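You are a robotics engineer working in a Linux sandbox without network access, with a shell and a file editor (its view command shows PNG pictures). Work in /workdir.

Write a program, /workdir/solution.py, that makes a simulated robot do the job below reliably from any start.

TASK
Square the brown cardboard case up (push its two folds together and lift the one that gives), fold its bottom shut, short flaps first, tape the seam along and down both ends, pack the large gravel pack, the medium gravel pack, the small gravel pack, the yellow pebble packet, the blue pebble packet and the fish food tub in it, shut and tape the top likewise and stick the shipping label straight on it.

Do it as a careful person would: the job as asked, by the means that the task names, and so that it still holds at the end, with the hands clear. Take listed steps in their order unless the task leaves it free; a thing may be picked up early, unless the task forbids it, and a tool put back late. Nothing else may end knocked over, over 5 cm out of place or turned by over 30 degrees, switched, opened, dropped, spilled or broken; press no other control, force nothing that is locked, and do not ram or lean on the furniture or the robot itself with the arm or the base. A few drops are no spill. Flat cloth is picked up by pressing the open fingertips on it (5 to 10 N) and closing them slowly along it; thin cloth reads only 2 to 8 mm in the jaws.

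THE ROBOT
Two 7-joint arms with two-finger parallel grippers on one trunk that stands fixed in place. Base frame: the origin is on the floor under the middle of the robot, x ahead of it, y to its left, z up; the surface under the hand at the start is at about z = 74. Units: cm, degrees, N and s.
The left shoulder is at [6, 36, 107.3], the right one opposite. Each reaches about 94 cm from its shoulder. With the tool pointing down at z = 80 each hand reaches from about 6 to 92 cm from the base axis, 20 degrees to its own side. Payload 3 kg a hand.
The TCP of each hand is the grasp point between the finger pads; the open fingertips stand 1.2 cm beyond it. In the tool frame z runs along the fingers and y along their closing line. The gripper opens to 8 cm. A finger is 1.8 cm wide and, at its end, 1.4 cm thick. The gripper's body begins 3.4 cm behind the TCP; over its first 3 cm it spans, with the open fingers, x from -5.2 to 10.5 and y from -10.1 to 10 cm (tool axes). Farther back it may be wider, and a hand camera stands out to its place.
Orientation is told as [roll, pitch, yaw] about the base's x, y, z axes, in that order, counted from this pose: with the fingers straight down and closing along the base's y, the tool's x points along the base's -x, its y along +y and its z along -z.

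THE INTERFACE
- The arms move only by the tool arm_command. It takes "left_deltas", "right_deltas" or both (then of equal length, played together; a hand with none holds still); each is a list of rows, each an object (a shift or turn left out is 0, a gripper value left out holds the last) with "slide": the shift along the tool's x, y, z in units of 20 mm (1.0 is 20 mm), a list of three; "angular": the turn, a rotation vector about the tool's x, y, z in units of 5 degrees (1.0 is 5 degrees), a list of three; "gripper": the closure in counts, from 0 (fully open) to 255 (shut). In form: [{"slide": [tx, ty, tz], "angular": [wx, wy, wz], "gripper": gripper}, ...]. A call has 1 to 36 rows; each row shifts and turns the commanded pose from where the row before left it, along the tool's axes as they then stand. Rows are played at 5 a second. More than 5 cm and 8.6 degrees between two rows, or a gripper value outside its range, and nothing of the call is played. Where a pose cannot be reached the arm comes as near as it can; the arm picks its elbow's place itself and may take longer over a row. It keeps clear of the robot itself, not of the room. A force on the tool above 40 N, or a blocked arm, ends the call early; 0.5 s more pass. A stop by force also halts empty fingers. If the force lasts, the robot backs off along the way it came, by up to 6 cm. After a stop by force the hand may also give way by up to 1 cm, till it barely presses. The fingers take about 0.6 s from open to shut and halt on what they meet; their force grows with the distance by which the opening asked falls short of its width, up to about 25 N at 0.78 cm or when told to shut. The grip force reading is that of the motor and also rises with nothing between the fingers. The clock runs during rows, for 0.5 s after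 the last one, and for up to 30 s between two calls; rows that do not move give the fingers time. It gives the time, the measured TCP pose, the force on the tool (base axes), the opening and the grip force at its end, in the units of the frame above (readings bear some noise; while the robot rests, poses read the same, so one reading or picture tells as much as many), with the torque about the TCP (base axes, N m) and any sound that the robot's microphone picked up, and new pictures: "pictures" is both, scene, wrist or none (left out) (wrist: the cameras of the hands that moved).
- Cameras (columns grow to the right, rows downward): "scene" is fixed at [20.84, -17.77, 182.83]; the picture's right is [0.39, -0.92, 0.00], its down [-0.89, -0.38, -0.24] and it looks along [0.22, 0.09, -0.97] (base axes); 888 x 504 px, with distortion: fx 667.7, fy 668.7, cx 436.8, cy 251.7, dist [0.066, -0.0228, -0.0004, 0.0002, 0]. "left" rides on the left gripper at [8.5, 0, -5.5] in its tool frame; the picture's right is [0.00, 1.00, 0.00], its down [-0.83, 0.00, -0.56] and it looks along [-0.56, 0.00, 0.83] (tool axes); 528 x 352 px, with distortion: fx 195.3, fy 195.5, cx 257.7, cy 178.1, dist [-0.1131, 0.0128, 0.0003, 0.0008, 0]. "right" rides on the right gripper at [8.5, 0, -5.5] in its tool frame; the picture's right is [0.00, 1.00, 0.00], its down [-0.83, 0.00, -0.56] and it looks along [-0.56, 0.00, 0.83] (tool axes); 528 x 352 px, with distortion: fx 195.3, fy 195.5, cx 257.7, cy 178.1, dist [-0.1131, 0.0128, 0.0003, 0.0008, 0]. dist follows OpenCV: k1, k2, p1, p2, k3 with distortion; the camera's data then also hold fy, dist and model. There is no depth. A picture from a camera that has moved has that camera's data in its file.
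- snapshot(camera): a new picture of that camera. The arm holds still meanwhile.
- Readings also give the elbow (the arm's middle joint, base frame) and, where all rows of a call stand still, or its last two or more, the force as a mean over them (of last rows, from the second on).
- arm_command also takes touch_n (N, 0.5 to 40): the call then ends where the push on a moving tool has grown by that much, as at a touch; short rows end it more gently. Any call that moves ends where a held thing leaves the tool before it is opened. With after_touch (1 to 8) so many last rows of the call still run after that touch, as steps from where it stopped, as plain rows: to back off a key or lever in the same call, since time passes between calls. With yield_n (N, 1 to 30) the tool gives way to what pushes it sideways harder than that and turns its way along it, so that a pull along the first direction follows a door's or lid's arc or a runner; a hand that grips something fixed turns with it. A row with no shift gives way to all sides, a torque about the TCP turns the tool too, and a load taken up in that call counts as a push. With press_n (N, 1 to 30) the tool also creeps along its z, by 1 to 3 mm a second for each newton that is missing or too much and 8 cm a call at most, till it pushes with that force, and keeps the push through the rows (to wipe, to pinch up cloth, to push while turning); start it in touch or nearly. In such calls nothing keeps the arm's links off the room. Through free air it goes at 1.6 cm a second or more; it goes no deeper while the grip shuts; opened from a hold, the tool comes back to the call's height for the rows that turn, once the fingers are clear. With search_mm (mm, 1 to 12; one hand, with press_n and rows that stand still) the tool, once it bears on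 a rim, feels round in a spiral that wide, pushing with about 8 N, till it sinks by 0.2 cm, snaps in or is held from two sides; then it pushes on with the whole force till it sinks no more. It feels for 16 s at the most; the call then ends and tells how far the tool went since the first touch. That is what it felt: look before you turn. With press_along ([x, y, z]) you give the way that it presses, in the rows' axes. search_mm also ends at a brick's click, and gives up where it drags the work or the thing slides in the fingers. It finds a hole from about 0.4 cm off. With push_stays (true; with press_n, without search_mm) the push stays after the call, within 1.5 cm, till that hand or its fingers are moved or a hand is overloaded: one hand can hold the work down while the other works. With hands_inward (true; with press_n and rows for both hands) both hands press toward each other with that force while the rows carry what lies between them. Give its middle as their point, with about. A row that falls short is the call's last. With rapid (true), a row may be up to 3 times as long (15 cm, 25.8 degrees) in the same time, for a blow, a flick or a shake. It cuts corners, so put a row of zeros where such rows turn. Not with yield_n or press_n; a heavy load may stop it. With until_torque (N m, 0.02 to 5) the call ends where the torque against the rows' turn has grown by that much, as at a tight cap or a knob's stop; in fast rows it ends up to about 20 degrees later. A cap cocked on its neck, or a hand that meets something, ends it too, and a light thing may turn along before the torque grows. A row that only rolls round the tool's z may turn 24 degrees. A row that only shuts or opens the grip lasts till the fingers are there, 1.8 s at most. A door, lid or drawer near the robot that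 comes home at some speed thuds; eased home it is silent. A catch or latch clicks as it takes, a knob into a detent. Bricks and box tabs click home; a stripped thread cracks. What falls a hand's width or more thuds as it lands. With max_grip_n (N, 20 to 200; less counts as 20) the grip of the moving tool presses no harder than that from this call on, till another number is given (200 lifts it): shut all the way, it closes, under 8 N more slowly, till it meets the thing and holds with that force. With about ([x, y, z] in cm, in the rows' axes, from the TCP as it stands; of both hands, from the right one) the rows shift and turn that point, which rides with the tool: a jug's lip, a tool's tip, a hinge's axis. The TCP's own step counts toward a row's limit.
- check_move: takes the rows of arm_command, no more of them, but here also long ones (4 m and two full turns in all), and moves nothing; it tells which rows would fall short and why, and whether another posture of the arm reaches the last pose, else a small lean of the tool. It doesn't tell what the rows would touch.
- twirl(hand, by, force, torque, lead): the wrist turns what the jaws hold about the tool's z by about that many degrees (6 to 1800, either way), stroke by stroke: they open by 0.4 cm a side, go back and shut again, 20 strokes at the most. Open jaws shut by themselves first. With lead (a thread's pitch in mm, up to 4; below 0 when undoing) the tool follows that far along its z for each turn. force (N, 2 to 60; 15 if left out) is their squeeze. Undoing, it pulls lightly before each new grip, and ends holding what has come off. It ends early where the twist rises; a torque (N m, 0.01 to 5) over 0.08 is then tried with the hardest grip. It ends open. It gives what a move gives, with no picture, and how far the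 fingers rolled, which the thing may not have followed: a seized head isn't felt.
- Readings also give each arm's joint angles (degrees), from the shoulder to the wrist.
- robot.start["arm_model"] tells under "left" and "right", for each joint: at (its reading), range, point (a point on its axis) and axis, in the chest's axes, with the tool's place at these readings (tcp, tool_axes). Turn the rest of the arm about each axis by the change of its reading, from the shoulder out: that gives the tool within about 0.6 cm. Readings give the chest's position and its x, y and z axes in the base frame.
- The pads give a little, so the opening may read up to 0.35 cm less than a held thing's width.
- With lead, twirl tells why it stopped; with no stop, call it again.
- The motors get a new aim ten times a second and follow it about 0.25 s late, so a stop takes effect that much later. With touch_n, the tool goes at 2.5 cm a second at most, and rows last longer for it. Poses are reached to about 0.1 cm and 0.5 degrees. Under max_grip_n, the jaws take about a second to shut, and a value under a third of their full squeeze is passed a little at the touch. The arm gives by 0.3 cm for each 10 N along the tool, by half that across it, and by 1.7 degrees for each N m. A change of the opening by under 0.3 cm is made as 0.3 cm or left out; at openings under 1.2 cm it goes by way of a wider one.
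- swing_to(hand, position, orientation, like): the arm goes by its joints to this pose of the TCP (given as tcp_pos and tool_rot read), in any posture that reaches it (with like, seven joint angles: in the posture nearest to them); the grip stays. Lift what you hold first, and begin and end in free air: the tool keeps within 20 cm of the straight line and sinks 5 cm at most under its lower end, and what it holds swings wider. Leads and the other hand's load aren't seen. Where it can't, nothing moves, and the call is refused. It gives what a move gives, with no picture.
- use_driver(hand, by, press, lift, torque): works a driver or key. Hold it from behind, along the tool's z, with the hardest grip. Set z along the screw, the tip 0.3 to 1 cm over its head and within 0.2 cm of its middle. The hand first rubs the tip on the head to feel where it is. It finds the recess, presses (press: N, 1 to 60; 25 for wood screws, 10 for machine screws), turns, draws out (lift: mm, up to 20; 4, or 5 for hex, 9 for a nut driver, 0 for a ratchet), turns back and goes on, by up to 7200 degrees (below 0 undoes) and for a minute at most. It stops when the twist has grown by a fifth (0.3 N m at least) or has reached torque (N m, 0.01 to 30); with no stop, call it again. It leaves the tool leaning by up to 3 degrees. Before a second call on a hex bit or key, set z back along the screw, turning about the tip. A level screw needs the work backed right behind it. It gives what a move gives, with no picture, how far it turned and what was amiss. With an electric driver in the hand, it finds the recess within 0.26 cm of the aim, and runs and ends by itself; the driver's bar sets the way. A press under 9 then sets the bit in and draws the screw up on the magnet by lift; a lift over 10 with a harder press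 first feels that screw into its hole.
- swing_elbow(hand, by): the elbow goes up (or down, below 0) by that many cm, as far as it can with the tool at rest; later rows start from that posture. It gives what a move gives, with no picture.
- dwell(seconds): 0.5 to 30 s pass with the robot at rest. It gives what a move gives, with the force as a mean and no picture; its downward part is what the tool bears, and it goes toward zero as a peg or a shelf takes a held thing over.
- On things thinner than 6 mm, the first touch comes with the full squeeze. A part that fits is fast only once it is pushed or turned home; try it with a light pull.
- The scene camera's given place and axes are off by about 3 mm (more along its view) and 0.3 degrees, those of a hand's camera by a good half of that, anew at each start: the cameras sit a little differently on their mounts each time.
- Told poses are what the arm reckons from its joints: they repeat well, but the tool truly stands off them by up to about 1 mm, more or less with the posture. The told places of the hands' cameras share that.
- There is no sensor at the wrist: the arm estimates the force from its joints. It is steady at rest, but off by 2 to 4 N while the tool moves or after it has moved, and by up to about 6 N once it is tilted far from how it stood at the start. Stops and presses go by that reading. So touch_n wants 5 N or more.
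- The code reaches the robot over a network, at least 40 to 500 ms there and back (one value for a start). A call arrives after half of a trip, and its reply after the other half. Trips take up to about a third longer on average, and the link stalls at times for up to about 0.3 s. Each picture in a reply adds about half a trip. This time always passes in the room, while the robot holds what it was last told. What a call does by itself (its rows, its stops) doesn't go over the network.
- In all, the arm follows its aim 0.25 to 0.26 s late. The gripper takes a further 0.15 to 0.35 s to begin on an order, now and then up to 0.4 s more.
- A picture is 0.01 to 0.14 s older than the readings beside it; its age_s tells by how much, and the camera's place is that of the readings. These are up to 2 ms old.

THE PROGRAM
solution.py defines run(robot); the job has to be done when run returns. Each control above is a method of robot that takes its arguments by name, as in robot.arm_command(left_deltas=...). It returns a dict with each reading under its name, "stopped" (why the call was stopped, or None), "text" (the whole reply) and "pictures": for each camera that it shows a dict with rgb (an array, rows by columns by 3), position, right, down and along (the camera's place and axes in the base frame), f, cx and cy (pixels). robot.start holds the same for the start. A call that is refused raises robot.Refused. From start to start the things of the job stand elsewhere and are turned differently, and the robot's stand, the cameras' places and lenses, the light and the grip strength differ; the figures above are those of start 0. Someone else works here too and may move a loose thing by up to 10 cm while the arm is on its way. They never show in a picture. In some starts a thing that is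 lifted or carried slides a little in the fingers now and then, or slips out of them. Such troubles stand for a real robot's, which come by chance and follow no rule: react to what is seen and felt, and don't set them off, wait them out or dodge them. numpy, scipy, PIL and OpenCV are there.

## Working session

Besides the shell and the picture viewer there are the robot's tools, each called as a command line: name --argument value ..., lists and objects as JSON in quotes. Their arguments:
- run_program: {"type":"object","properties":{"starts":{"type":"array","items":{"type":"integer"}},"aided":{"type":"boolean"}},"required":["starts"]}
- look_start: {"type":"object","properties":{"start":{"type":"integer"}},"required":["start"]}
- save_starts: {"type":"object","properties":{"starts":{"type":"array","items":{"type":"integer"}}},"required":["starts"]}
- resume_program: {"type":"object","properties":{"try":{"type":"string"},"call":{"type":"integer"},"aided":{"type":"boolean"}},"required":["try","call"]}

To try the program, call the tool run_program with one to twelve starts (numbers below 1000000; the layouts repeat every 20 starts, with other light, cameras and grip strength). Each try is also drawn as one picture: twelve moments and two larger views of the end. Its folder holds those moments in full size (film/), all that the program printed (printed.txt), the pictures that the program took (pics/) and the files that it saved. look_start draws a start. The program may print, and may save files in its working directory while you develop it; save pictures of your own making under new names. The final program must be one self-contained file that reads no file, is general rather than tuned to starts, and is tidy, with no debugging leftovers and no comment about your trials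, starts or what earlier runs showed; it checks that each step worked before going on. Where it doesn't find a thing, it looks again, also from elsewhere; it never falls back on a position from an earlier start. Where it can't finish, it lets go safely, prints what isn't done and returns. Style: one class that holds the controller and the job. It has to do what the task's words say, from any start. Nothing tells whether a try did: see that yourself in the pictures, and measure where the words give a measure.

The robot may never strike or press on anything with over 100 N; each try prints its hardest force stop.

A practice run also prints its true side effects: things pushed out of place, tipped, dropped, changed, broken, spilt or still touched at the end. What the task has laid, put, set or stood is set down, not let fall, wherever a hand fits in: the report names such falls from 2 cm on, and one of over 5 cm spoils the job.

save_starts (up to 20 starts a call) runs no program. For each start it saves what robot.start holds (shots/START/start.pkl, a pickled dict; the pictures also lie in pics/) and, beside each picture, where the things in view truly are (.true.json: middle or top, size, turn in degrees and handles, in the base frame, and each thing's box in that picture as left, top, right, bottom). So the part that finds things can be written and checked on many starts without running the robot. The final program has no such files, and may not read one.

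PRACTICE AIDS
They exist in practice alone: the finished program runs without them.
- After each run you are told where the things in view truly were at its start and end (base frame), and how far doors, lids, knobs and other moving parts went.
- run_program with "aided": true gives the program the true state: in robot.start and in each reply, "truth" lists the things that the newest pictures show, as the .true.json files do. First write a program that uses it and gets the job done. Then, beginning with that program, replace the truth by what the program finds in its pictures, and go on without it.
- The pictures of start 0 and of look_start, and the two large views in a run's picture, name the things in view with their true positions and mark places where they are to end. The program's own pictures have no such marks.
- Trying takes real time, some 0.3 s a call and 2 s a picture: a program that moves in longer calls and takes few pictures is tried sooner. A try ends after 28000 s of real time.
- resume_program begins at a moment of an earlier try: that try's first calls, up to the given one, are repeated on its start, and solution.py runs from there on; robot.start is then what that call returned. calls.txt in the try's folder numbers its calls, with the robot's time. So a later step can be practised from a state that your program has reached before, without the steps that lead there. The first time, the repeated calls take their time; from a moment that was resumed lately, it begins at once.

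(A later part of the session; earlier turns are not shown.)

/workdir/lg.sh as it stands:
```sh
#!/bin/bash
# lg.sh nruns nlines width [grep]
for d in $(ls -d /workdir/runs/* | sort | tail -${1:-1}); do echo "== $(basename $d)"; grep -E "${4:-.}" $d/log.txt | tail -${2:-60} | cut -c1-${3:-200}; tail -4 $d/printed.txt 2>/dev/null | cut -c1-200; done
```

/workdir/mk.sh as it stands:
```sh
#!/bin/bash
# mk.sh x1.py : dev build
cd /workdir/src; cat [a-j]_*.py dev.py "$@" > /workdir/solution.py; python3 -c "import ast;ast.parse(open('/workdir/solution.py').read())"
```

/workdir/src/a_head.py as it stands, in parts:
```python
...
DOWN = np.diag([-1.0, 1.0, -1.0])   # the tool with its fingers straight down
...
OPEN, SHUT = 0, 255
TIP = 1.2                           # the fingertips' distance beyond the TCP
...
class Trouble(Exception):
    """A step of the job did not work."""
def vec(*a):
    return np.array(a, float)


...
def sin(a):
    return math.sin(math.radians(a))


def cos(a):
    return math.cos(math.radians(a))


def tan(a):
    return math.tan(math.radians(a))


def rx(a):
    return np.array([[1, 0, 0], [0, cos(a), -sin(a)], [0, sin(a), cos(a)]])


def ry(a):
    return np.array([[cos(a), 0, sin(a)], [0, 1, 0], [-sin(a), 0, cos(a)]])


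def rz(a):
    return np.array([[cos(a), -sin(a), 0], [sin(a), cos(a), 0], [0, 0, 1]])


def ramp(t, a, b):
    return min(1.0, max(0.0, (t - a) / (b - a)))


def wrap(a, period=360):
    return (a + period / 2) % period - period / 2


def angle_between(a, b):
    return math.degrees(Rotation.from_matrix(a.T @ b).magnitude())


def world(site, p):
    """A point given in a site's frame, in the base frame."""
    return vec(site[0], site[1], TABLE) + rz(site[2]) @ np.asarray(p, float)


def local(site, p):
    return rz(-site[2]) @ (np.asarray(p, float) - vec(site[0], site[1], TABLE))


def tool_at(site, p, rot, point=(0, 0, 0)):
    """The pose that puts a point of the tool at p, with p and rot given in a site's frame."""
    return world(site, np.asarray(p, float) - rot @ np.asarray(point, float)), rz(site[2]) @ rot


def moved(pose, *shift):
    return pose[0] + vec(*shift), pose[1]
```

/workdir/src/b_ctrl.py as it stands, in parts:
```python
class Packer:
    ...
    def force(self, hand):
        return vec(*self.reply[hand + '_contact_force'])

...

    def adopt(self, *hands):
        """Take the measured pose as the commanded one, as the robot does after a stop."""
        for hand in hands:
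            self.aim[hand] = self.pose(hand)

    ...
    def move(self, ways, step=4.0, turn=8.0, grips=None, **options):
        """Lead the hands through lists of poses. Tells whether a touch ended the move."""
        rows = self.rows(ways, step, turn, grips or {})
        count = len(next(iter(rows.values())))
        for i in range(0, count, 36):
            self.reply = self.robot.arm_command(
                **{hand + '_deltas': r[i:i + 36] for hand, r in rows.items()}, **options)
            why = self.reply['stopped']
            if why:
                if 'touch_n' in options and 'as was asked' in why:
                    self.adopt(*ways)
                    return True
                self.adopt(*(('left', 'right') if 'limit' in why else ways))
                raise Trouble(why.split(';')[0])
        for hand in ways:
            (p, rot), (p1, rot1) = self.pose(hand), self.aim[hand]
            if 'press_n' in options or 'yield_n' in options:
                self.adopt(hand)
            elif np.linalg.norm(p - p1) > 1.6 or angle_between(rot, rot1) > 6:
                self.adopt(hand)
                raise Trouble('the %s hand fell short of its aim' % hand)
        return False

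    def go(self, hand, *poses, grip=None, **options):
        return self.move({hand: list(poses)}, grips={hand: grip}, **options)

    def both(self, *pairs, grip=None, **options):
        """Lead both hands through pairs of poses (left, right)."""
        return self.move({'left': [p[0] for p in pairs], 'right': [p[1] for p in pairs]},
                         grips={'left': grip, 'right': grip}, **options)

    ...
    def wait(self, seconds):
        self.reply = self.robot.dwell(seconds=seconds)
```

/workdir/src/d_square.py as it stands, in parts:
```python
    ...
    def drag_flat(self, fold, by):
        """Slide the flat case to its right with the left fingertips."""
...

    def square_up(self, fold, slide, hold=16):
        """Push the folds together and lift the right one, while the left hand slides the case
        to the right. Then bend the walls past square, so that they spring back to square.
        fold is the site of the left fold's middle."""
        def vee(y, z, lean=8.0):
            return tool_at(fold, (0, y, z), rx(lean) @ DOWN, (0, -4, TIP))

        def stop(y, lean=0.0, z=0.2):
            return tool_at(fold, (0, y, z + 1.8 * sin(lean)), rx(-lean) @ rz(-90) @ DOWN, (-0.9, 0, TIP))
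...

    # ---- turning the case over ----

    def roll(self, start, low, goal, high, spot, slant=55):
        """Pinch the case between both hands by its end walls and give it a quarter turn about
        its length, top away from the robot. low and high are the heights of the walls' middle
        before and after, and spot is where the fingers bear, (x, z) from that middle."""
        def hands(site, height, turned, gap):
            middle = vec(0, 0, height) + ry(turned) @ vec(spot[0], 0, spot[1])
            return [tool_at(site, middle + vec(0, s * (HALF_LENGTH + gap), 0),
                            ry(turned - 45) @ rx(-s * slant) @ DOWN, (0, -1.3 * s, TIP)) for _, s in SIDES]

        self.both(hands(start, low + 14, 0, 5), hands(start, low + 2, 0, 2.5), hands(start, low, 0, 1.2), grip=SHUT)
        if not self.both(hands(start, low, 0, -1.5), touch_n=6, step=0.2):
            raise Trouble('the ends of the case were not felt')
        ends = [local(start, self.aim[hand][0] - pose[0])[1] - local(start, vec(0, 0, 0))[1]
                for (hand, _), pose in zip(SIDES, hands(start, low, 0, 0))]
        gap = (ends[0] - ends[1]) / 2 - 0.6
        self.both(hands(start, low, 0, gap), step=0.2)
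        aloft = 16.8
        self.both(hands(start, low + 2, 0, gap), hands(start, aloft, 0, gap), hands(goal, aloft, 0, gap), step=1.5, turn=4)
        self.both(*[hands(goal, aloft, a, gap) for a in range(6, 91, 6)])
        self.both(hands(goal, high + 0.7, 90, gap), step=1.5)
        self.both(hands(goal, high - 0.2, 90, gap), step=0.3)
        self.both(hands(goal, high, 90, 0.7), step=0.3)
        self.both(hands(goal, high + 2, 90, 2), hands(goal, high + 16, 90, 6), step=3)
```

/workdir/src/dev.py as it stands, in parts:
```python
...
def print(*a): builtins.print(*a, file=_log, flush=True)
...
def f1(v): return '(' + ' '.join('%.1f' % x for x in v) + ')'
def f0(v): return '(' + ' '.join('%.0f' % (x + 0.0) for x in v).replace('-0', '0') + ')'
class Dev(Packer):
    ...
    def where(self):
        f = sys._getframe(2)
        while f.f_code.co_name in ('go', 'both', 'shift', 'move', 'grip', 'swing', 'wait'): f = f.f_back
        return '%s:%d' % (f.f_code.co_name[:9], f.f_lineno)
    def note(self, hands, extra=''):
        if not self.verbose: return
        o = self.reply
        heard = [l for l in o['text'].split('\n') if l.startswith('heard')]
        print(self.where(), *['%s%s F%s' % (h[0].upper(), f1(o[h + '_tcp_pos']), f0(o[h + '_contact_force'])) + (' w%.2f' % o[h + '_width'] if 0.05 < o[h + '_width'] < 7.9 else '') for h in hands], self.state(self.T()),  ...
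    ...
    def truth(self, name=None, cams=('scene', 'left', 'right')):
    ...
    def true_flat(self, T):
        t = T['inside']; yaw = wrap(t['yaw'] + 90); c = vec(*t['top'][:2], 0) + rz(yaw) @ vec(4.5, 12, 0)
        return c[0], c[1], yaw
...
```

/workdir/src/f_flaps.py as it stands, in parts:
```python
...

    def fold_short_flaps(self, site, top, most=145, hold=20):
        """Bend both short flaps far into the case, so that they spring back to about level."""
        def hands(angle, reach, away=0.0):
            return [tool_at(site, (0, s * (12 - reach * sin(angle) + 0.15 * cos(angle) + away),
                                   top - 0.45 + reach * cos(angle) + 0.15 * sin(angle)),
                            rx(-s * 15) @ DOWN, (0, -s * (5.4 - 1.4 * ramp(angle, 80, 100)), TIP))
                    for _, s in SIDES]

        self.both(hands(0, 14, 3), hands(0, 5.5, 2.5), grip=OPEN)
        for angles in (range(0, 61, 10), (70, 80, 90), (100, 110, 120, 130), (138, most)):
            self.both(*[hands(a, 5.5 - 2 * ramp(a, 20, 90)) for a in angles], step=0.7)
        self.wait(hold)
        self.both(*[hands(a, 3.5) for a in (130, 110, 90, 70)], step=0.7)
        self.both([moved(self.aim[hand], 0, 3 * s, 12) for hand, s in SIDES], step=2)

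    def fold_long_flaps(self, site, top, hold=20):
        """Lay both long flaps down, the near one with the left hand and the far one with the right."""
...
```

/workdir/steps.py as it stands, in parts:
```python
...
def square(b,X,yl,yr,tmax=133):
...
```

```bash
cd /workdir; ./lg.sh 4 17 150
```

```text
== 047_start12
square_up:238 L(43.6 3.0 75.4) F(5 23 6) R(35.9 -32.3 81.0) F(-4 -20 3) lW=20 case(40.9 -9.6 74.1) y-102 t0 
square_up:238 L(43.0 -0.1 75.5) F(2 6 -1) R(35.8 -33.2 85.1) F(-1 -6 1) lW=39 case(40.2 -12.9 74.2) y-102 t0 
square_up:238 L(42.2 -3.9 75.8) F(1 5 -3) R(35.9 -32.9 88.8) F(-2 -4 1) lW=61 case(39.4 -16.9 74.5) y-102 t2 
square_up:238 L(41.3 -8.4 75.8) F(1 5 -4) R(36.0 -32.8 90.8) F(-1 -2 5) lW=81 case(38.5 -21.5 74.7) y-101 t2 
square_up:239 R(36.0 -32.5 90.8) F(-9 -7 26) lW=82 case(38.5 -21.5 74.6) y-101 t2 
square_up:240 L(44.6 8.5 99.2) F(0 -1 -1) rW=78 case(38.8 -21.0 74.1) y-102 t0 
square_up:242 R(36.5 -30.5 90.6) F(-4 -5 16) rW=86 case(38.8 -21.0 74.1) y-102 t0 
square_up:242 R(37.1 -28.0 90.6) F(-1 -2 16) rW=96 case(38.8 -21.0 74.1) y-102 t0 
square_up:242 R(38.0 -23.4 89.0) F(1 2 10) rW=117 case(38.8 -21.0 74.1) y-102 t0 
square_up:242 R(38.2 -21.4 86.3) F(-2 -1 1) rW=134 case(38.5 -21.9 74.1) y-102 t0 
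square_up:244 R(36.1 -31.5 91.1) F(-1 2 0) rW=90 case(38.6 -21.7 74.1) y-102 t0 
square_up:245 R(36.1 -34.7 99.1) F(0 1 -1) lW=90 case(38.6 -21.7 74.1) y-102 t0 
  truth s1 t=81 lW=90 case(38.6 -21.7 74.1) y-102 t0
roll:258 L(43.6 0.8 99.7) F(1 1 -1) R(35.5 -38.2 99.7) F(0 1 -2) lW=90 case(38.6 -21.7 74.1) y-102 t0 TROUBLE the left hand fell short of its aim
    q (2 -7 36 143 79 37 -87) (-87 -83 56 174 89 116 -76) []
ABORT the left hand fell short of its aim
  truth abort t=84 lW=90 case(38.6 -21.7 74.1) y-102 t0
== 047_start15
square_up:240 L(39.6 -6.3 99.3) F(0 1 0) lW=78 case(38.6 -36.4 74.1) y-92 t0 
square_up:242 R(38.3 -46.3 90.6) F(-2 -4 17) lW=85 case(38.6 -36.4 74.1) y-92 t0 
square_up:242 R(38.4 -43.7 90.6) F(-3 0 18) lW=96 case(38.6 -36.4 74.1) y-92 t0 
square_up:242 R(38.6 -39.0 89.0) F(2 6 16) lW=116 case(38.6 -36.4 74.1) y-92 t0 
square_up:242 R(38.5 -36.9 86.3) F(0 1 2) lW=134 case(38.4 -37.4 74.1) y-92 t0 
square_up:244 R(38.2 -47.3 91.0) F(1 2 1) lW=91 case(38.5 -37.2 74.1) y-92 t0 
square_up:245 R(38.2 -50.3 99.0) F(-1 2 1) lW=91 case(38.5 -37.2 74.1) y-92 t0 
  truth s1 t=64 lW=91 case(38.5 -37.2 74.1) y-92 t0
  truth s2 t=87 lW=79 inside(45.8 -26.7 91.5) y-88 tNone
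fold_shor:283 L(45.4 -6.5 97.6) F(-1 1 -1) R(46.4 -46.7 96.9) F(0 2 2) lW=79 inside(45.8 -26.7 91.5) y-88 tNone 
fold_shor:285 L(45.6 -13.0 94.6) F(-2 0 4) R(46.2 -40.4 94.0) F(1 3 6) lB=55 lW=89 rB=56 inside(45.6 -26.1 91.5) y-88 tNone 
fold_shor:285 L(45.6 -13.3 92.5) F(-1 4 4) R(46.3 -40.1 92.1) F(1 -2 6) lB=80 lW=89 rB=86 inside(45.7 -26.1 91.5) y-88 tNone 
fold_shor:285 L(45.5 -13.5 90.5) F(0 -2 3) R(46.2 -39.9 89.9) F(2 5 5) lB=113 lW=89 rB=128 inside(45.6 -26.0 91.5) y-88 tNone 
fold_shor:285 L(45.5 -12.9 89.8) F(0 -2 3) R(46.2 -40.5 89.2) F(0 4 5) lB=126 lW=89 rB=145 inside(45.6 -26.0 91.5) y-88 tNone 
fold_shor:287 L(45.5 -12.5 93.4) F(-1 0 0) R(46.2 -40.8 92.8) F(2 1 0) lB=77 lW=88 rB=88 inside(45.6 -26.1 91.5) y-88 tNone 
fold_shor:288 L(45.5 -9.5 105.4) F(0 1 -1) R(46.2 -44.0 104.9) F(1 2 2) lB=77 lW=88 rB=88 inside(45.6 -26.1 91.5) y-88 tNone 
  truth s3 t=124 lB=77 lW=88 rB=88 inside(45.6 -26.1 91.5) y-88 tNone
== 047_start2
square_up:210 L(41.7 3.2 75.4) F(-1 1 0) R(51.8 -34.5 76.1) F(0 0 1) lW=2 case(45.2 -9.9 74.1) y-75 t0 
square_up:212 R(51.2 -32.3 76.2) F(0 -1 0) lW=2 case(45.0 -9.0 74.1) y-75 t0 touch
square_up:216 L(41.7 3.3 75.3) F(-4 13 3) R(51.3 -32.3 78.7) F(3 -9 0) lW=2 case(45.1 -9.1 74.9) y-75 t4 
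square_up:221 L(41.7 3.3 75.3) F(-3 16 2) R(51.3 -32.3 78.8) F(4 -13 0) lW=2 case(45.1 -9.1 74.9) y-75 t4 
square_up:221 L(41.8 3.1 75.3) F(-7 20 5) R(51.2 -32.3 78.8) F(5 -15 1) lW=12 case(45.1 -9.3 74.2) y-75 t0 
square_up:221 L(41.8 3.0 75.3) F(-6 22 8) R(51.3 -32.4 78.9) F(5 -17 2) lW=12 case(45.1 -9.4 74.2) y-75 t0 
square_up:221 L(41.8 3.0 75.3) F(-7 26 8) R(51.3 -32.4 78.9) F(5 -22 3) lW=12 case(45.2 -9.5 74.2) y-75 t0 
square_up:221 L(41.9 2.9 75.3) F(-8 28 9) R(51.3 -32.4 79.0) F(6 -24 3) lW=13 case(45.2 -9.5 74.2) y-75 t0 
square_up:238 L(42.1 2.1 75.3) F(-7 22 3) R(51.4 -32.8 81.1) F(5 -16 4) lW=20 case(45.4 -10.4 74.1) y-75 t0 
square_up:238 L(42.9 -1.1 75.4) F(-2 4 -2) R(51.6 -33.6 85.0) F(1 -4 0) lW=39 case(46.3 -13.6 74.2) y-75 t0 
square_up:238 L(43.8 -4.6 75.7) F(-2 4 -1) R(51.5 -33.3 88.7) F(0 -2 2) lW=61 case(47.3 -17.4 74.5) y-75 t2 
square_up:238 L(45.0 -9.1 75.7) F(-2 5 -4) R(51.5 -33.3 90.7) F(1 -2 6) lW=81 case(48.5 -22.0 74.7) y-75 t3 
square_up:239 R(51.5 -33.1 90.7) F(-4 -8 20) lW=81 case(48.6 -22.0 74.7) y-75 t2 
square_up:240 L(44.9 -8.3 76.1) F(-2 3 1) R(51.5 -32.9 90.2) F(1 -1 0) lW=77 case(48.4 -21.3 74.2) y-75 t0 TROUBLE stopped in row 3 (right hand): the 
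    q (20 43 22 129 -17 -14 -24) (-4 3 4 142 23 41 -34) []
ABORT stopped in row 3 (right hand): the force on the tool passed its limit at 40 N (the readings are from after the stop)
  truth abort t=32 lW=77 case(48.4 -21.4 74.2) y-75 t0
== 047_start6
fold (64.0 2.0 0.0) 43.8
square_up:208 L(64.0 3.5 87.2) F(0 0 0) R(64.0 -35.4 87.7) F(0 -1 0) lW=2 case(64.0 -10.0 74.1) y-90 t0 
square_up:209 L(64.0 3.5 80.2) F(-1 -1 0) R(64.1 -35.4 80.7) F(1 0 2) lW=2 case(64.0 -10.0 74.1) y-90 t0 
square_up:210 L(64.0 3.5 75.4) F(-2 -1 0) R(64.0 -35.5 76.0) F(0 -1 1) lW=2 case(64.0 -10.0 74.1) y-90 t0 
square_up:212 R(64.1 -33.0 76.0) F(0 -2 0) lW=2 case(64.0 -8.9 74.1) y-90 t0 touch
square_up:216 L(64.1 3.8 75.3) F(-1 9 1) R(64.0 -33.0 78.8) F(0 -8 0) lW=2 case(64.1 -9.0 75.0) y-90 t4 
square_up:221 L(64.1 3.7 75.3) F(-2 12 3) R(64.0 -33.1 78.8) F(1 -10 0) lW=2 case(64.1 -9.1 75.0) y-90 t4 
square_up:221 L(64.1 3.6 75.3) F(-2 15 3) R(64.0 -33.1 78.9) F(1 -14 0) lW=2 case(64.1 -9.1 75.0) y-90 t4 
square_up:221 L(64.2 3.6 75.3) F(-4 18 3) R(64.1 -33.2 78.8) F(1 -15 0) lW=2 case(64.1 -9.2 75.0) y-90 t4 
square_up:221 L(64.2 3.4 75.3) F(-3 19 4) R(64.1 -33.2 78.9) F(1 -17 1) lW=12 case(64.2 -9.4 74.1) y-90 t0 
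square_up:221 L(64.2 3.4 75.3) F(-2 21 4) R(64.1 -33.2 79.0) F(2 -18 1) lW=13 case(64.2 -9.4 74.1) y-90 t0 
square_up:221 L(64.3 3.3 75.3) F(-3 25 5) R(64.1 -33.3 79.0) F(2 -21 2) lW=13 case(64.2 -9.5 74.1) y-90 t0 
square_up:221 L(64.3 3.2 75.3) F(-3 27 5) R(64.1 -33.3 79.1) F(2 -24 3) lW=13 case(64.2 -9.5 74.1) y-90 t0 TROUBLE the left hand fell short of its aim
    q (18 49 13 95 -17 39 -51) (0 32 2 119 13 29 -9) []
ABORT the left hand fell short of its aim
  truth abort t=20 lW=13 case(64.2 -9.6 74.1) y-90 t0
```

```bash
cd /workdir/src; python3 - <<'E'
s=open('d_square.py').read()
a=s.index('    def square_up'); b=s.index('    # ---- turning the case over')
new='''    def square_up(self, fold, goal, hold=16):
        """Push the folds together and lift the right one, while the hands slide the case from
        fold to goal (both are sites of the left fold's middle). Then bend the walls past square,
        so that they spring back to square."""
        def vee(site, y, z, lean=8.0):
            return tool_at(site, (0, y, z), rx(lean) @ DOWN, (0, -4, TIP))

        def stop(site, y, z=0.2, lean=0.0):
            return tool_at(site, (0, y, z), rx(-lean) @ rz(-90) @ DOWN, (-0.9, 0, TIP))

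        def pinch(left, right, z):
            return stop(fold, left), vee(fold, right, z)

        self.both((stop(fold, 0.7, 12), vee(fold, -41.2, 12)), (stop(fold, 0.7, 5), vee(fold, -41.2, 5)), grip=OPEN)
        if self.both(pinch(0.7, -41.2, 0.32), step=0.5, touch_n=12):
            raise Trouble('the fingers did not get down beside the folds')
        if not self.go('right', vee(fold, -36.5, 0.32), touch_n=8, step=0.3):
            raise Trouble('the folds of the case were not felt')
        left = 0.1
        right = local(fold, self.aim['right'][0] + self.aim['right'][1] @ vec(0, -4, TIP))[1] + 0.4
        self.both(pinch(left, right, 0.32), pinch(left, right, 3), step=0.4)
        for _ in range(12):
            if self.squeeze() > 25:
                break
            left, right = left - 0.2, right + 0.1
            self.both(pinch(left, right, 3), step=0.1)
        preload = right - (left - 24 - 16 * cos(11))

        def site(t):
            rise = min(1.0, (cos(11) - cos(t)) / (cos(11) - cos(80)))
            early = ramp(t, 14, 42)
            x, y = world(fold, (0, left, 0))[:2]
            return x + (goal[0] - x) * early, y + (goal[1] - y) * rise, fold[2] + (goal[2] - fold[2]) * early

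        def follower(t):
            z = 0.2 + 1.15 * ramp(t, 24, 38)
            return stop(site(t), -max(0.0, z - 0.6) / tan(t), z, 30 * ramp(t, 40, 78))

        def lifter(t, press=0.0):
            lean = 8 + 7 * ramp(t, 15, 40)
            depth = 0.55 + (8 * sin(lean) - 0.8) * ramp(t, 10, 40)
            y = -24 - 16 * cos(t) + preload * (1 - ramp(t, 11, 34)) - 0.15 * ramp(t, 60, 80)
            y += depth * (tan(lean) * ramp(t, 11, 20) if t < 90 - lean else cos(t) / sin(t))
            return vee(site(t), y, 0.3 + 16 * sin(t) - depth - press, lean)

        for angles in ((14, 17, 20), (23, 26, 29), (32, 35, 38, 42), (46, 50, 55, 60), (65, 70, 75, 80)):
            self.both(*[(follower(t), lifter(t)) for t in angles], step=0.5, turn=2)
        self.go('right', lifter(82, 0.7), step=0.3)
        self.go('left', stop(goal, 1.5, 1.5, 30), stop(goal, 6, 7, 30), stop(goal, 16, 24), step=2)
        for angles in ((86, 90), (95, 100), (105, 110, 115, 120), (125, 129, 133)):
            self.go('right', *[lifter(t, 0.7 - 0.65 * ramp(t, 92, 112)) for t in angles], step=0.7)
        self.wait(hold)
        self.go('right', *[lifter(t, -0.4) for t in (125, 120, 115, 110, 105, 100, 95, 90, 85)], step=0.7)
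        self.go('right', moved(self.aim['right'], 0, -1, 1.5), moved(self.aim['right'], 0, -3, 8), step=1.5)

'''
s=s[:a]+new+s[b:]
s=s.replace("def roll(self, start, low, goal, high, spot, slant=55):","def roll(self, start, low, goal, high, spot, slant=55, tilt=45):").replace("ry(turned - 45)","ry(turned - tilt)")
a=s.index("        ends = ["); b=s.index("        self.both(hands(start, low, 0, gap), step=0.2)")
s=s[:a]+'''        (left, _), (right, _) = hands(start, low, 0, 0)
        gap = (np.linalg.norm(self.aim['left'][0] - self.aim['right'][0]) - np.linalg.norm(left - right)) / 2 - 0.6
'''+s[b:]
open('d_square.py','w').write(s)
s=open('b_ctrl.py').read()
s=s.replace("elif np.linalg.norm(p - p1) > 1.6 or angle_between(rot, rot1) > 6:","elif np.linalg.norm(p - p1) > 1 + 0.05 * np.linalg.norm(self.force(hand)) or angle_between(rot, rot1) > 6:")
s=s.replace("    def adopt(self",'''    def squeeze(self):
        """How hard the hands push toward each other."""
        return np.linalg.norm(self.force('left')[:2] - self.force('right')[:2]) / 2

    def adopt(self''')
open('b_ctrl.py','w').write(s)
E
sed -i 's/most=145/most=155/; s/(138, most)/(138, (138 + most) \/ 2, most)/' f_flaps.py
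cat > x2.py <<'E'
def main(b):
    T = b.T(); fold = b.true_flat(T); edge = T['label']['centre'][0] - 37.7; print('fold', f1(fold), edge)
    if fold[2] < -10:
        b.verbose = False; b.drag_flat(fold, 3); fold = b.true_flat(b.truth(None, ('left',))); print('fold', f1(fold))
    b.verbose = True
    x = min(55, max(43, edge + 19.5))
    b.square_up(fold, (x, min(fold[1] - 10, -14), 0))
    T = b.truth('s1', ('scene', 'right')); t = T['inside']; yaw = wrap(t['yaw'] + 90)
    c = vec(*t['top'][:2], 0) + rz(yaw) @ vec(4.5, 0, 0)
    site = (min(52.8, max(46, edge + 19)), -29, 0)
    b.show = ('inside',)
    b.roll((c[0], c[1], yaw), 8.3, site, 13, (0, 4), tilt=30 + 15 * ramp(x, 43, 50))
    print(f0(b.reply['left_joint angles']), f0(b.reply['right_joint angles']))
    T = b.truth('s2', ('scene', 'right')); t = T['inside']; site = (*t['top'][:2], wrap(t['yaw'] + 90))
    b.fold_short_flaps(site, 18.15)
    b.fold_long_flaps(site, 18.15)
    b.truth('s3')
E
cd ..; ./mk.sh x2.py
```

```text
(no output)
```

run_program --starts '[6,15]' --aided true

```text
start 6: the program ran to its end; ended at 35 s after 21 calls; force stops 1, the hardest at 40 N; side effects: order box right is still touched; order box back is still touched; order box left is still touched; order box left top is still touched; picture: runs/048_start6/film.png
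truly, at the start (base frame, cm): brown cardboard case middle [64.0, -10.0, 74.1], turned -90.0 degrees; large gravel pack middle [63.3, 14.9, 76.3], turned 2.0 degrees; brown cardboard case inside top [59.5, -10.0, 82.3], turned -90.0 degrees; medium gravel pack middle [62.7, 23.2, 76.0], turned 5.0 degrees; small gravel pack middle [62.0, 31.4, 75.8], turned 8.0 degrees; yellow pebble packet middle [52.6, 14.1, 75.7], turned 6.0 degrees; blue pebble packet middle [52.0, 22.3, 75.7], turned 1.0 degrees; fish food tub middle [51.4, 30.6, 76.3], turned 4.0 degrees; shipping label middle [81.5, -45.0, 81.5], turned -90.0 degrees; brown cardboard case back bottom flap middle [55.0, -26.0, 75.0], turned to 0.0 degrees (shut 90.0, open 0.0); brown cardboard case back wall middle [64.0, -26.0, 75.0], turned to 178.0 degrees (shut 90.0, open 0.0); brown cardboard case front bottom flap middle [55.0, -10.0, 74.1], turned to 0.0 degrees (shut 90.0, open 0.0); order tray middle [58.2, 22.8, 74.6], turned 4.0 degrees; brown cardboard case back top flap middle [73.1, -26.0, 75.0], turned to 0.0 degrees (shut 90.0, open 0.0); brown cardboard case left bottom flap middle [55.3, -6.0, 74.8], turned to 0.0 degrees (shut 90.0, open 0.0); brown cardboard case left wall middle [64.0, -6.0, 74.8], turned to 2.0 degrees (shut 90.0, open 0.0)
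truly, at the end (base frame, cm): brown cardboard case middle [55.3, -24.5, 74.2], turned -90.0 degrees; large gravel pack middle [63.3, 14.9, 76.3], turned 2.0 degrees; medium gravel pack middle [62.7, 23.2, 76.0], turned 5.0 degrees; small gravel pack middle [62.0, 31.4, 75.8], turned 8.0 degrees; shipping label middle [81.5, -45.0, 81.5], turned -90.0 degrees; brown cardboard case left wall middle [55.3, -14.4, 82.1], turned to 74.8 degrees (shut 90.0, open 0.0); brown cardboard case back wall middle [55.3, -28.6, 89.9], turned to 105.2 degrees (shut 90.0, open 0.0); brown cardboard case right wall middle [55.3, -38.7, 82.0], turned to 74.8 degrees (shut 90.0, open 0.0); brown cardboard case left bottom flap middle [46.6, -14.4, 82.1], turned to -0.0 degrees (shut 90.0, open 0.0); brown cardboard case left top flap middle [64.0, -14.4, 82.1], turned to -0.0 degrees (shut 90.0, open 0.0); brown cardboard case right bottom flap middle [46.6, -38.7, 82.0], turned to -0.0 degrees (shut 90.0, open 0.0); brown cardboard case right top flap middle [64.0, -38.7, 82.0], turned to -0.0 degrees (shut 90.0, open 0.0); brown cardboard case back bottom flap middle [46.2, -28.6, 89.9], turned to 0.0 degrees (shut 90.0, open 0.0); brown cardboard case back top flap middle [64.3, -28.6, 89.9], turned to 0.0 degrees (shut 90.0, open 0.0); brown cardboard case front bottom flap middle [46.2, -24.5, 74.2], turned to 0.1 degrees (shut 90.0, open 0.0); brown cardboard case front top flap middle [64.3, -24.5, 74.2], turned to 0.2 degrees (shut 90.0, open 0.0)
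truly, parts that move: brown cardboard case back bottom flap turns from 90 (shut) to 0 (open) degrees: 0 at the start, 0 to 0 on the way, 0 at the end; brown cardboard case back wall turns from 90 (shut) to 0 (open) degrees: 178 at the start, 98.8 to 178 on the way, 105.2 at the end; brown cardboard case front bottom flap turns from 90 (shut) to 0 (open) degrees: 0 at the start, 0 to 0.1 on the way, 0.1 at the end; brown cardboard case back top flap turns from 90 (shut) to 0 (open) degrees: 0 at the start, 0 to 0 on the way, 0 at the end; brown cardboard case left bottom flap turns from 90 (shut) to 0 (open) degrees: 0 at the start, 0 to 0 on the way, -0 at the end; brown cardboard case left wall turns from 90 (shut) to 0 (open) degrees: 2 at the start, 2 to 81.2 on the way, 74.8 at the end; brown cardboard case left top flap turns from 90 (shut) to 0 (open) degrees: 0 at the start, 0 to 0 on the way, -0 at the end; brown cardboard case front top flap turns from 90 (shut) to 0 (open) degrees: 0 at the start, 0 to 0.2 on the way, 0.2 at the end

start 15: the program ran to its end; ended at 29 s after 18 calls; force stops 1, the hardest at 46 N; side effects: order box right is still touched; order box back is still touched; order box left is still touched; picture: runs/048_start15/film.png
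truly, at the start (base frame, cm): brown cardboard case middle [38.9, -24.4, 74.1], turned -92.0 degrees; large gravel pack middle [32.7, 2.0, 76.3], turned -92.0 degrees; brown cardboard case inside top [34.5, -24.3, 82.3], turned -92.0 degrees; medium gravel pack middle [41.0, 2.0, 76.0], turned -89.0 degrees; small gravel pack middle [49.3, 2.0, 75.8], turned -86.0 degrees; yellow pebble packet middle [32.7, 12.7, 75.7], turned -88.0 degrees; blue pebble packet middle [41.0, 12.7, 75.7], turned -93.0 degrees; fish food tub middle [49.3, 12.7, 76.3], turned -90.0 degrees; shipping label middle [61.5, -55.0, 81.5], turned -90.0 degrees; brown cardboard case back wall middle [38.4, -40.4, 75.0], turned to 178.0 degrees (shut 90.0, open 0.0); brown cardboard case left wall middle [39.1, -20.4, 74.8], turned to 2.0 degrees (shut 90.0, open 0.0); brown cardboard case front top flap middle [48.0, -24.7, 74.1], turned to 0.0 degrees (shut 90.0, open 0.0); brown cardboard case back top flap middle [47.4, -40.7, 75.0], turned to 0.0 degrees (shut 90.0, open 0.0); brown cardboard case left top flap middle [47.7, -20.7, 74.8], turned to 0.0 degrees (shut 90.0, open 0.0); teal t-shirt middle [71.1, 22.9, 77.4], its own corners (two of the hem, then the upper outer ends) [[72.3, 19.7, 75.2], [73.0, 22.3, 74.5], [79.8, 28.8, 74.5], [61.2, 20.2, 74.6]], the middle of its top edge [69.5, 27.3, 74.6], 21% lying open; brown cardboard case front bottom flap middle [29.9, -24.1, 74.1], turned to 0.0 degrees (shut 90.0, open 0.0)
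truly, at the end (base frame, cm): brown cardboard case middle [43.3, -33.7, 74.2], turned -90.0 degrees; large gravel pack middle [32.7, 2.0, 76.3], turned -92.0 degrees; small gravel pack middle [49.3, 2.0, 75.8], turned -86.0 degrees; yellow pebble packet middle [32.7, 12.7, 75.7], turned -88.0 degrees; blue pebble packet middle [41.0, 12.7, 75.7], turned -93.0 degrees; shipping label middle [61.5, -55.0, 81.5], turned -90.0 degrees; brown cardboard case left wall middle [43.3, -23.2, 82.2], turned to 78.3 degrees (shut 90.0, open 0.0); brown cardboard case back wall middle [43.3, -36.9, 90.2], turned to 101.7 degrees (shut 90.0, open 0.0); brown cardboard case right wall middle [43.3, -47.5, 82.2], turned to 78.3 degrees (shut 90.0, open 0.0); brown cardboard case left bottom flap middle [34.6, -23.2, 82.2], turned to -0.0 degrees (shut 90.0, open 0.0); brown cardboard case left top flap middle [52.0, -23.2, 82.2], turned to 0.1 degrees (shut 90.0, open 0.0); brown cardboard case right top flap middle [52.0, -47.5, 82.2], turned to -0.0 degrees (shut 90.0, open 0.0); brown cardboard case right bottom flap middle [34.6, -47.5, 82.2], turned to -0.0 degrees (shut 90.0, open 0.0); brown cardboard case back top flap middle [52.4, -36.9, 90.2], turned to 0.0 degrees (shut 90.0, open 0.0); brown cardboard case back bottom flap middle [34.3, -36.9, 90.2], turned to 0.0 degrees (shut 90.0, open 0.0); brown cardboard case front bottom flap middle [34.3, -33.7, 74.2], turned to 0.0 degrees (shut 90.0, open 0.0)
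truly, parts that move: brown cardboard case back wall turns from 90 (shut) to 0 (open) degrees: 178 at the start, 97.9 to 178 on the way, 101.7 at the end; brown cardboard case left wall turns from 90 (shut) to 0 (open) degrees: 2 at the start, 2 to 82.2 on the way, 78.3 at the end; brown cardboard case front top flap turns from 90 (shut) to 0 (open) degrees: 0 at the start, 0 to 0 on the way, 0 at the end; brown cardboard case back top flap turns from 90 (shut) to 0 (open) degrees: 0 at the start, 0 to 0 on the way, 0 at the end; brown cardboard case left top flap turns from 90 (shut) to 0 (open) degrees: 0 at the start, 0 to 0.1 on the way, 0.1 at the end; brown cardboard case front bottom flap turns from 90 (shut) to 0 (open) degrees: 0 at the start, 0 to 0 on the way, 0 at the end; brown cardboard case left bottom flap turns from 90 (shut) to 0 (open) degrees: 0 at the start, 0 to 0 on the way, -0 at the end; brown cardboard case back bottom flap turns from 90 (shut) to 0 (open) degrees: 0 at the start, 0 to 0 on the way, 0 at the end
```

```bash
cd /workdir; sed -i 's/| cut -c1-${3:-200};/| sed "s\/ tNone\/\/; s\/inside\/in\/" | cut -c1-${3:-200};/' lg.sh; ./lg.sh 2 42 130
```

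```text
== 048_start15
fold (39.4 -12.5 -2.0) 23.799999999999997
square_up:215 L(39.4 -10.9 80.2) F(0 1 2) R(38.1 -49.9 80.7) F(0 1 2) lW=2 case(38.9 -24.4 74.1) y-92 t0 
square_up:216 L(39.5 -10.8 75.4) F(0 1 1) R(38.1 -49.9 76.1) F(1 3 2) lW=2 case(38.9 -24.4 74.1) y-92 t0 
square_up:218 R(38.2 -47.7 76.1) F(-1 0 1) lW=2 case(39.0 -23.6 74.1) y-92 t0 touch
square_up:222 L(39.6 -10.8 75.3) F(0 14 4) R(38.2 -47.7 78.7) F(0 -10 2) lW=2 case(39.0 -23.7 74.9) y-92 t4 
square_up:227 L(39.6 -10.9 75.4) F(0 19 6) R(38.1 -47.7 78.8) F(0 -13 2) lW=2 case(39.0 -23.7 75.0) y-92 t4 
square_up:227 L(39.6 -11.0 75.4) F(-1 21 6) R(38.2 -47.7 78.8) F(0 -16 3) lW=12 case(39.1 -23.9 74.1) y-92 t0 
square_up:227 L(39.6 -11.1 75.3) F(-2 24 7) R(38.2 -47.7 78.8) F(0 -19 3) lW=12 case(39.1 -23.9 74.1) y-92 t0 
square_up:227 L(39.7 -11.1 75.3) F(0 28 9) R(38.2 -47.7 78.8) F(0 -22 4) lW=12 case(39.1 -24.0 74.1) y-92 t0 
square_up:248 L(40.3 -12.0 75.3) F(-2 22 8) R(39.2 -48.1 81.0) F(0 -17 6) lW=20 case(39.9 -24.9 74.1) y-92 t0 
square_up:248 L(41.6 -12.9 75.6) F(1 11 -1) R(41.0 -48.5 83.0) F(1 -9 5) lW=28 case(41.3 -25.9 74.3) y-91 t1 
square_up:248 L(43.4 -15.1 76.1) F(-2 15 -2) R(43.4 -48.3 85.7) F(-2 -14 10) lW=44 case(43.3 -28.1 74.6) y-90 t2 
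square_up:248 L(43.4 -17.4 76.0) F(-3 13 -1) R(43.5 -47.0 89.0) F(0 -6 11) lW=62 case(43.3 -30.7 74.6) y-90 t2 
square_up:248 L(43.4 -20.9 75.7) F(-1 7 -3) R(43.4 -45.7 90.8) F(2 -3 10) lW=82 case(43.3 -34.2 74.7) y-90 t3 
square_up:249 R(43.4 -45.4 90.7) F(-3 -7 24) lW=82 case(43.3 -34.2 74.6) y-90 t2 
square_up:250 L(43.3 -20.1 75.9) F(0 2 0) R(43.4 -45.3 90.4) F(1 1 2) lW=78 case(43.3 -33.6 74.2) y-90 t0 TROUBLE stopped in row 2
    q (24 53 29 110 -18 1 -34) (1 -7 -19 154 20 40 -35) []
ABORT stopped in row 2 (right hand): the force on the tool passed its limit at 46 N (the readings are from after the stop)
  truth abort t=29 lW=78 case(43.3 -33.7 74.2) y-90 t0
== 048_start6
fold (64.0 2.0 0.0) 43.8
square_up:215 L(64.0 3.6 80.2) F(-1 -1 -1) R(64.0 -35.4 80.8) F(0 0 0) lW=2 case(64.0 -10.0 74.1) y-90 t0 
square_up:216 L(64.0 3.5 75.3) F(0 -1 0) R(64.0 -35.5 76.1) F(1 -1 0) lW=2 case(64.0 -10.0 74.1) y-90 t0 
square_up:218 R(64.0 -33.1 76.1) F(1 -2 -1) lW=2 case(64.1 -9.0 74.2) y-90 t0 touch
square_up:222 L(64.1 3.7 75.3) F(0 8 2) R(64.1 -33.1 78.8) F(2 -9 0) lW=2 case(64.2 -9.1 75.0) y-90 t4 
square_up:227 L(64.1 3.6 75.3) F(-1 10 2) R(64.1 -33.1 78.9) F(2 -11 0) lW=2 case(64.2 -9.1 75.0) y-90 t4 
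square_up:227 L(64.2 3.6 75.3) F(-1 14 2) R(64.1 -33.2 78.9) F(2 -15 0) lW=2 case(64.2 -9.2 75.0) y-90 t4 
square_up:227 L(64.2 3.5 75.3) F(-1 17 3) R(64.2 -33.2 78.9) F(1 -16 0) lW=2 case(64.2 -9.3 75.0) y-90 t4 
square_up:227 L(64.2 3.3 75.3) F(-1 18 3) R(64.2 -33.2 78.9) F(0 -18 1) lW=12 case(64.3 -9.5 74.1) y-90 t0 
square_up:227 L(64.2 3.3 75.3) F(-1 20 3) R(64.2 -33.2 79.0) F(1 -19 1) lW=13 case(64.3 -9.5 74.1) y-90 t0 
square_up:227 L(64.3 3.2 75.3) F(-1 25 4) R(64.2 -33.3 79.0) F(1 -22 2) lW=13 case(64.3 -9.6 74.1) y-90 t0 
square_up:227 L(64.3 3.2 75.3) F(-1 27 5) R(64.2 -33.3 79.1) F(2 -26 4) lW=13 case(64.3 -9.6 74.1) y-90 t0 
square_up:248 L(62.3 1.9 75.3) F(2 16 2) R(62.3 -34.1 81.3) F(2 -15 4) lW=21 case(62.4 -10.9 74.1) y-90 t0 
square_up:248 L(59.3 0.3 75.5) F(1 7 -1) R(59.4 -35.1 83.2) F(2 -8 3) lW=28 case(59.4 -12.6 74.3) y-90 t1 
square_up:248 L(55.1 -2.8 76.3) F(3 9 -1) R(55.2 -36.0 85.8) F(3 -8 7) lW=44 case(55.2 -15.8 74.6) y-90 t2 
square_up:248 L(55.1 -6.8 76.0) F(-2 6 -3) R(55.2 -36.5 88.8) F(2 -4 6) lW=62 case(55.2 -19.9 74.6) y-90 t2 
square_up:248 L(55.1 -12.3 75.7) F(-1 3 -3) R(55.2 -37.4 90.7) F(-1 -2 4) lW=81 case(55.2 -25.6 74.7) y-90 t2 
square_up:249 R(55.2 -37.1 90.7) F(-6 -6 17) lW=81 case(55.2 -25.6 74.6) y-90 t2 
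square_up:250 L(55.1 -11.1 76.1) F(0 3 0) R(55.2 -36.9 90.2) F(2 -2 2) lW=75 case(55.3 -24.4 74.2) y-90 t0 TROUBLE stopped in row 
    q (7 55 35 107 -9 10 -56) (-12 8 8 137 24 39 -24) []
ABORT stopped in row 3 (right hand): the force on the tool passed its limit at 40 N (the readings are from after the stop)
  truth abort t=34 lW=75 case(55.3 -24.5 74.2) y-90 t0
```

```bash
cd /workdir/src; python3 - <<'E'
s=open('d_square.py').read()
a=s.index("        def follower(t):"); b=s.index("        def lifter")
s=s[:a]+'''        def follower(t):
            z = 0.2 + 0.25 * ramp(t, 25, 45)
            lean = 32 * ramp(t, 40, 80)
            return stop(site(t), 0, z + 1.8 * sin(lean), lean)

'''+s[b:]
a=s.index("        for angles in ((14, 17, 20)"); b=s.index("        self.wait(hold)")
s=s[:a]+'''        for angles in ((14, 17, 20), (23, 26, 29, 32, 35, 38, 42), (46, 50, 55, 60), (65, 70, 75, 80, 84)):
            self.both(*[(follower(t), lifter(t)) for t in angles], step=0.5, turn=2)
        # The right hand now presses the case to the table, so that the left one can leave.
        self.go('right', lifter(85, 0.45), step=0.2)
        self.go('left', moved(follower(85), 0, 0.5, -0.1), step=0.1)
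        self.go('right', lifter(86, 0.8), lifter(89, 0.8), step=0.2)
        self.go('left', moved(follower(85), 0, 2.5, 0), step=0.4)
        self.go('left', stop(goal, 7, 7, 32), stop(goal, 16, 24), step=2)
        for angles in ((95, 100), (105, 110, 115, 120), (125, 129, 133)):
            self.go('right', *[lifter(t, 0.8 - 0.75 * ramp(t, 92, 112)) for t in angles], step=0.7)
'''+s[b:]
open('d_square.py','w').write(s)
s=open('dev.py').read()
s=s.replace("        if not self.verbose: return\n","        if not self.verbose or self.where() == getattr(self, 'quiet', None): return\n")
open('dev.py','w').write(s)
E
cd ..; ./mk.sh x2.py; grep -n "self.both(pinch(left, right, 3), step=0.1)" solution.py
```

```text
227:            self.both(pinch(left, right, 3), step=0.1)
```

run_program --starts '[6,15]' --aided true

```text
start 6: the program ran to its end; ended at 134 s after 51 calls; force stops 0; side effects: none; picture: runs/049_start6/film.png
truly, at the start (base frame, cm): brown cardboard case middle [64.0, -10.0, 74.1], turned -90.0 degrees; large gravel pack middle [63.3, 14.9, 76.3], turned 2.0 degrees; brown cardboard case inside top [59.5, -10.0, 82.3], turned -90.0 degrees; medium gravel pack middle [62.7, 23.2, 76.0], turned 5.0 degrees; small gravel pack middle [62.0, 31.4, 75.8], turned 8.0 degrees; yellow pebble packet middle [52.6, 14.1, 75.7], turned 6.0 degrees; blue pebble packet middle [52.0, 22.3, 75.7], turned 1.0 degrees; fish food tub middle [51.4, 30.6, 76.3], turned 4.0 degrees; shipping label middle [81.5, -45.0, 81.5], turned -90.0 degrees; brown cardboard case back bottom flap middle [55.0, -26.0, 75.0], turned to 0.0 degrees (shut 90.0, open 0.0); brown cardboard case back wall middle [64.0, -26.0, 75.0], turned to 178.0 degrees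 (shut 90.0, open 0.0); brown cardboard case front bottom flap middle [55.0, -10.0, 74.1], turned to 0.0 degrees (shut 90.0, open 0.0); order tray middle [58.2, 22.8, 74.6], turned 4.0 degrees; brown cardboard case back top flap middle [73.1, -26.0, 75.0], turned to 0.0 degrees (shut 90.0, open 0.0); brown cardboard case left bottom flap middle [55.3, -6.0, 74.8], turned to 0.0 degrees (shut 90.0, open 0.0); brown cardboard case left wall middle [64.0, -6.0, 74.8], turned to 2.0 degrees (shut 90.0, open 0.0)
truly, at the end (base frame, cm): brown cardboard case middle [44.7, -28.4, 87.0], turned -90.0 degrees; large gravel pack middle [63.3, 14.9, 76.3], turned 2.0 degrees; brown cardboard case inside top [52.9, -28.5, 91.5], turned -90.0 degrees; medium gravel pack middle [62.7, 23.2, 76.0], turned 5.0 degrees; small gravel pack middle [62.0, 31.4, 75.8], turned 8.0 degrees; yellow pebble packet middle [52.6, 14.1, 75.7], turned 6.0 degrees; blue pebble packet middle [52.0, 22.3, 75.7], turned 1.0 degrees; fish food tub middle [51.4, 30.6, 76.3], turned 4.0 degrees; shipping label middle [81.5, -45.0, 81.5], turned -90.0 degrees; brown cardboard case front bottom flap middle [44.7, -28.4, 96.1], turned to 0.2 degrees (shut 90.0, open 0.0); brown cardboard case back bottom flap middle [61.0, -28.7, 96.1], turned to 0.0 degrees (shut 90.0, open 0.0); brown cardboard case left bottom flap middle [52.9, -20.5, 91.7], turned to 89.9 degrees (shut 90.0, open 0.0); brown cardboard case right bottom flap middle [52.9, -36.7, 91.5], turned to 92.4 degrees (shut 90.0, open 0.0); brown cardboard case back wall middle [61.0, -28.7, 87.0], turned to 90.8 degrees (shut 90.0, open 0.0); brown cardboard case left wall middle [52.9, -16.4, 87.0], turned to 89.2 degrees (shut 90.0, open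 0.0); brown cardboard case right wall middle [52.8, -40.7, 87.0], turned to 89.2 degrees (shut 90.0, open 0.0)
truly, parts that move: brown cardboard case back bottom flap turns from 90 (shut) to 0 (open) degrees: 0 at the start, 0 to 0 on the way, 0 at the end; brown cardboard case back wall turns from 90 (shut) to 0 (open) degrees: 178 at the start, 47.2 to 178 on the way, 90.8 at the end; brown cardboard case front bottom flap turns from 90 (shut) to 0 (open) degrees: 0 at the start, 0 to 0.2 on the way, 0.2 at the end; brown cardboard case back top flap turns from 90 (shut) to 0 (open) degrees: 0 at the start, 0 to 0 on the way, 0 at the end; brown cardboard case left bottom flap turns from 90 (shut) to 0 (open) degrees: 0 at the start, 0 to 147.5 on the way, 89.9 at the end; brown cardboard case left wall turns from 90 (shut) to 0 (open) degrees: 2 at the start, 2 to 132.8 on the way, 89.2 at the end; brown cardboard case left top flap turns from 90 (shut) to 0 (open) degrees: 0 at the start, 0 to 0 on the way, -0 at the end; brown cardboard case front top flap turns from 90 (shut) to 0 (open) degrees: 0 at the start, 0 to 0.1 on the way, 0.1 at the end

start 15: the program ran to its end; ended at 30 s after 17 calls; force stops 1, the hardest at 40 N; side effects: order box right is still touched; order box back is still touched; order box left is still touched; picture: runs/049_start15/film.png
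truly, at the start (base frame, cm): brown cardboard case middle [38.9, -24.4, 74.1], turned -92.0 degrees; large gravel pack middle [32.7, 2.0, 76.3], turned -92.0 degrees; brown cardboard case inside top [34.5, -24.3, 82.3], turned -92.0 degrees; medium gravel pack middle [41.0, 2.0, 76.0], turned -89.0 degrees; small gravel pack middle [49.3, 2.0, 75.8], turned -86.0 degrees; yellow pebble packet middle [32.7, 12.7, 75.7], turned -88.0 degrees; blue pebble packet middle [41.0, 12.7, 75.7], turned -93.0 degrees; fish food tub middle [49.3, 12.7, 76.3], turned -90.0 degrees; shipping label middle [61.5, -55.0, 81.5], turned -90.0 degrees; brown cardboard case back wall middle [38.4, -40.4, 75.0], turned to 178.0 degrees (shut 90.0, open 0.0); brown cardboard case left wall middle [39.1, -20.4, 74.8], turned to 2.0 degrees (shut 90.0, open 0.0); brown cardboard case front top flap middle [48.0, -24.7, 74.1], turned to 0.0 degrees (shut 90.0, open 0.0); brown cardboard case back top flap middle [47.4, -40.7, 75.0], turned to 0.0 degrees (shut 90.0, open 0.0); brown cardboard case left top flap middle [47.7, -20.7, 74.8], turned to 0.0 degrees (shut 90.0, open 0.0); teal t-shirt middle [71.1, 22.9, 77.4], its own corners (two of the hem, then the upper outer ends) [[72.3, 19.7, 75.2], [73.0, 22.3, 74.5], [79.8, 28.8, 74.5], [61.2, 20.2, 74.6]], the middle of its top edge [69.5, 27.3, 74.6], 21% lying open; brown cardboard case front bottom flap middle [29.9, -24.1, 74.1], turned to 0.0 degrees (shut 90.0, open 0.0)
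truly, at the end (base frame, cm): brown cardboard case middle [43.3, -34.2, 74.1], turned -90.0 degrees; large gravel pack middle [32.7, 2.0, 76.3], turned -92.0 degrees; small gravel pack middle [49.3, 2.0, 75.8], turned -86.0 degrees; yellow pebble packet middle [32.7, 12.7, 75.7], turned -88.0 degrees; blue pebble packet middle [41.0, 12.7, 75.7], turned -93.0 degrees; shipping label middle [61.5, -55.0, 81.5], turned -90.0 degrees; brown cardboard case left wall middle [43.2, -22.9, 82.3], turned to 83.7 degrees (shut 90.0, open 0.0); brown cardboard case back wall middle [43.3, -36.0, 90.4], turned to 96.3 degrees (shut 90.0, open 0.0); brown cardboard case right wall middle [43.3, -47.3, 82.3], turned to 83.7 degrees (shut 90.0, open 0.0); brown cardboard case left top flap middle [51.9, -22.9, 82.3], turned to -0.0 degrees (shut 90.0, open 0.0); brown cardboard case left bottom flap middle [34.5, -23.0, 82.3], turned to -0.0 degrees (shut 90.0, open 0.0); brown cardboard case right top flap middle [52.0, -47.2, 82.2], turned to -0.0 degrees (shut 90.0, open 0.0); brown cardboard case back top flap middle [52.3, -35.9, 90.4], turned to 0.0 degrees (shut 90.0, open 0.0); brown cardboard case right bottom flap middle [34.6, -47.3, 82.2], turned to -0.0 degrees (shut 90.0, open 0.0); brown cardboard case back bottom flap middle [34.2, -36.0, 90.4], turned to 0.0 degrees (shut 90.0, open 0.0); brown cardboard case front top flap middle [52.3, -34.2, 74.2], turned to 0.1 degrees (shut 90.0, open 0.0)
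truly, parts that move: brown cardboard case back wall turns from 90 (shut) to 0 (open) degrees: 178 at the start, 94.4 to 178 on the way, 96.3 at the end; brown cardboard case left wall turns from 90 (shut) to 0 (open) degrees: 2 at the start, 2 to 85.6 on the way, 83.7 at the end; brown cardboard case front top flap turns from 90 (shut) to 0 (open) degrees: 0 at the start, 0 to 0.2 on the way, 0.1 at the end; brown cardboard case back top flap turns from 90 (shut) to 0 (open) degrees: 0 at the start, 0 to 0 on the way, 0 at the end; brown cardboard case left top flap turns from 90 (shut) to 0 (open) degrees: 0 at the start, 0 to 0 on the way, -0 at the end; brown cardboard case front bottom flap turns from 90 (shut) to 0 (open) degrees: 0 at the start, 0 to 0 on the way, 0 at the end; brown cardboard case left bottom flap turns from 90 (shut) to 0 (open) degrees: 0 at the start, 0 to 0 on the way, -0 at the end; brown cardboard case back bottom flap turns from 90 (shut) to 0 (open) degrees: 0 at the start, 0 to 0 on the way, 0 at the end
```

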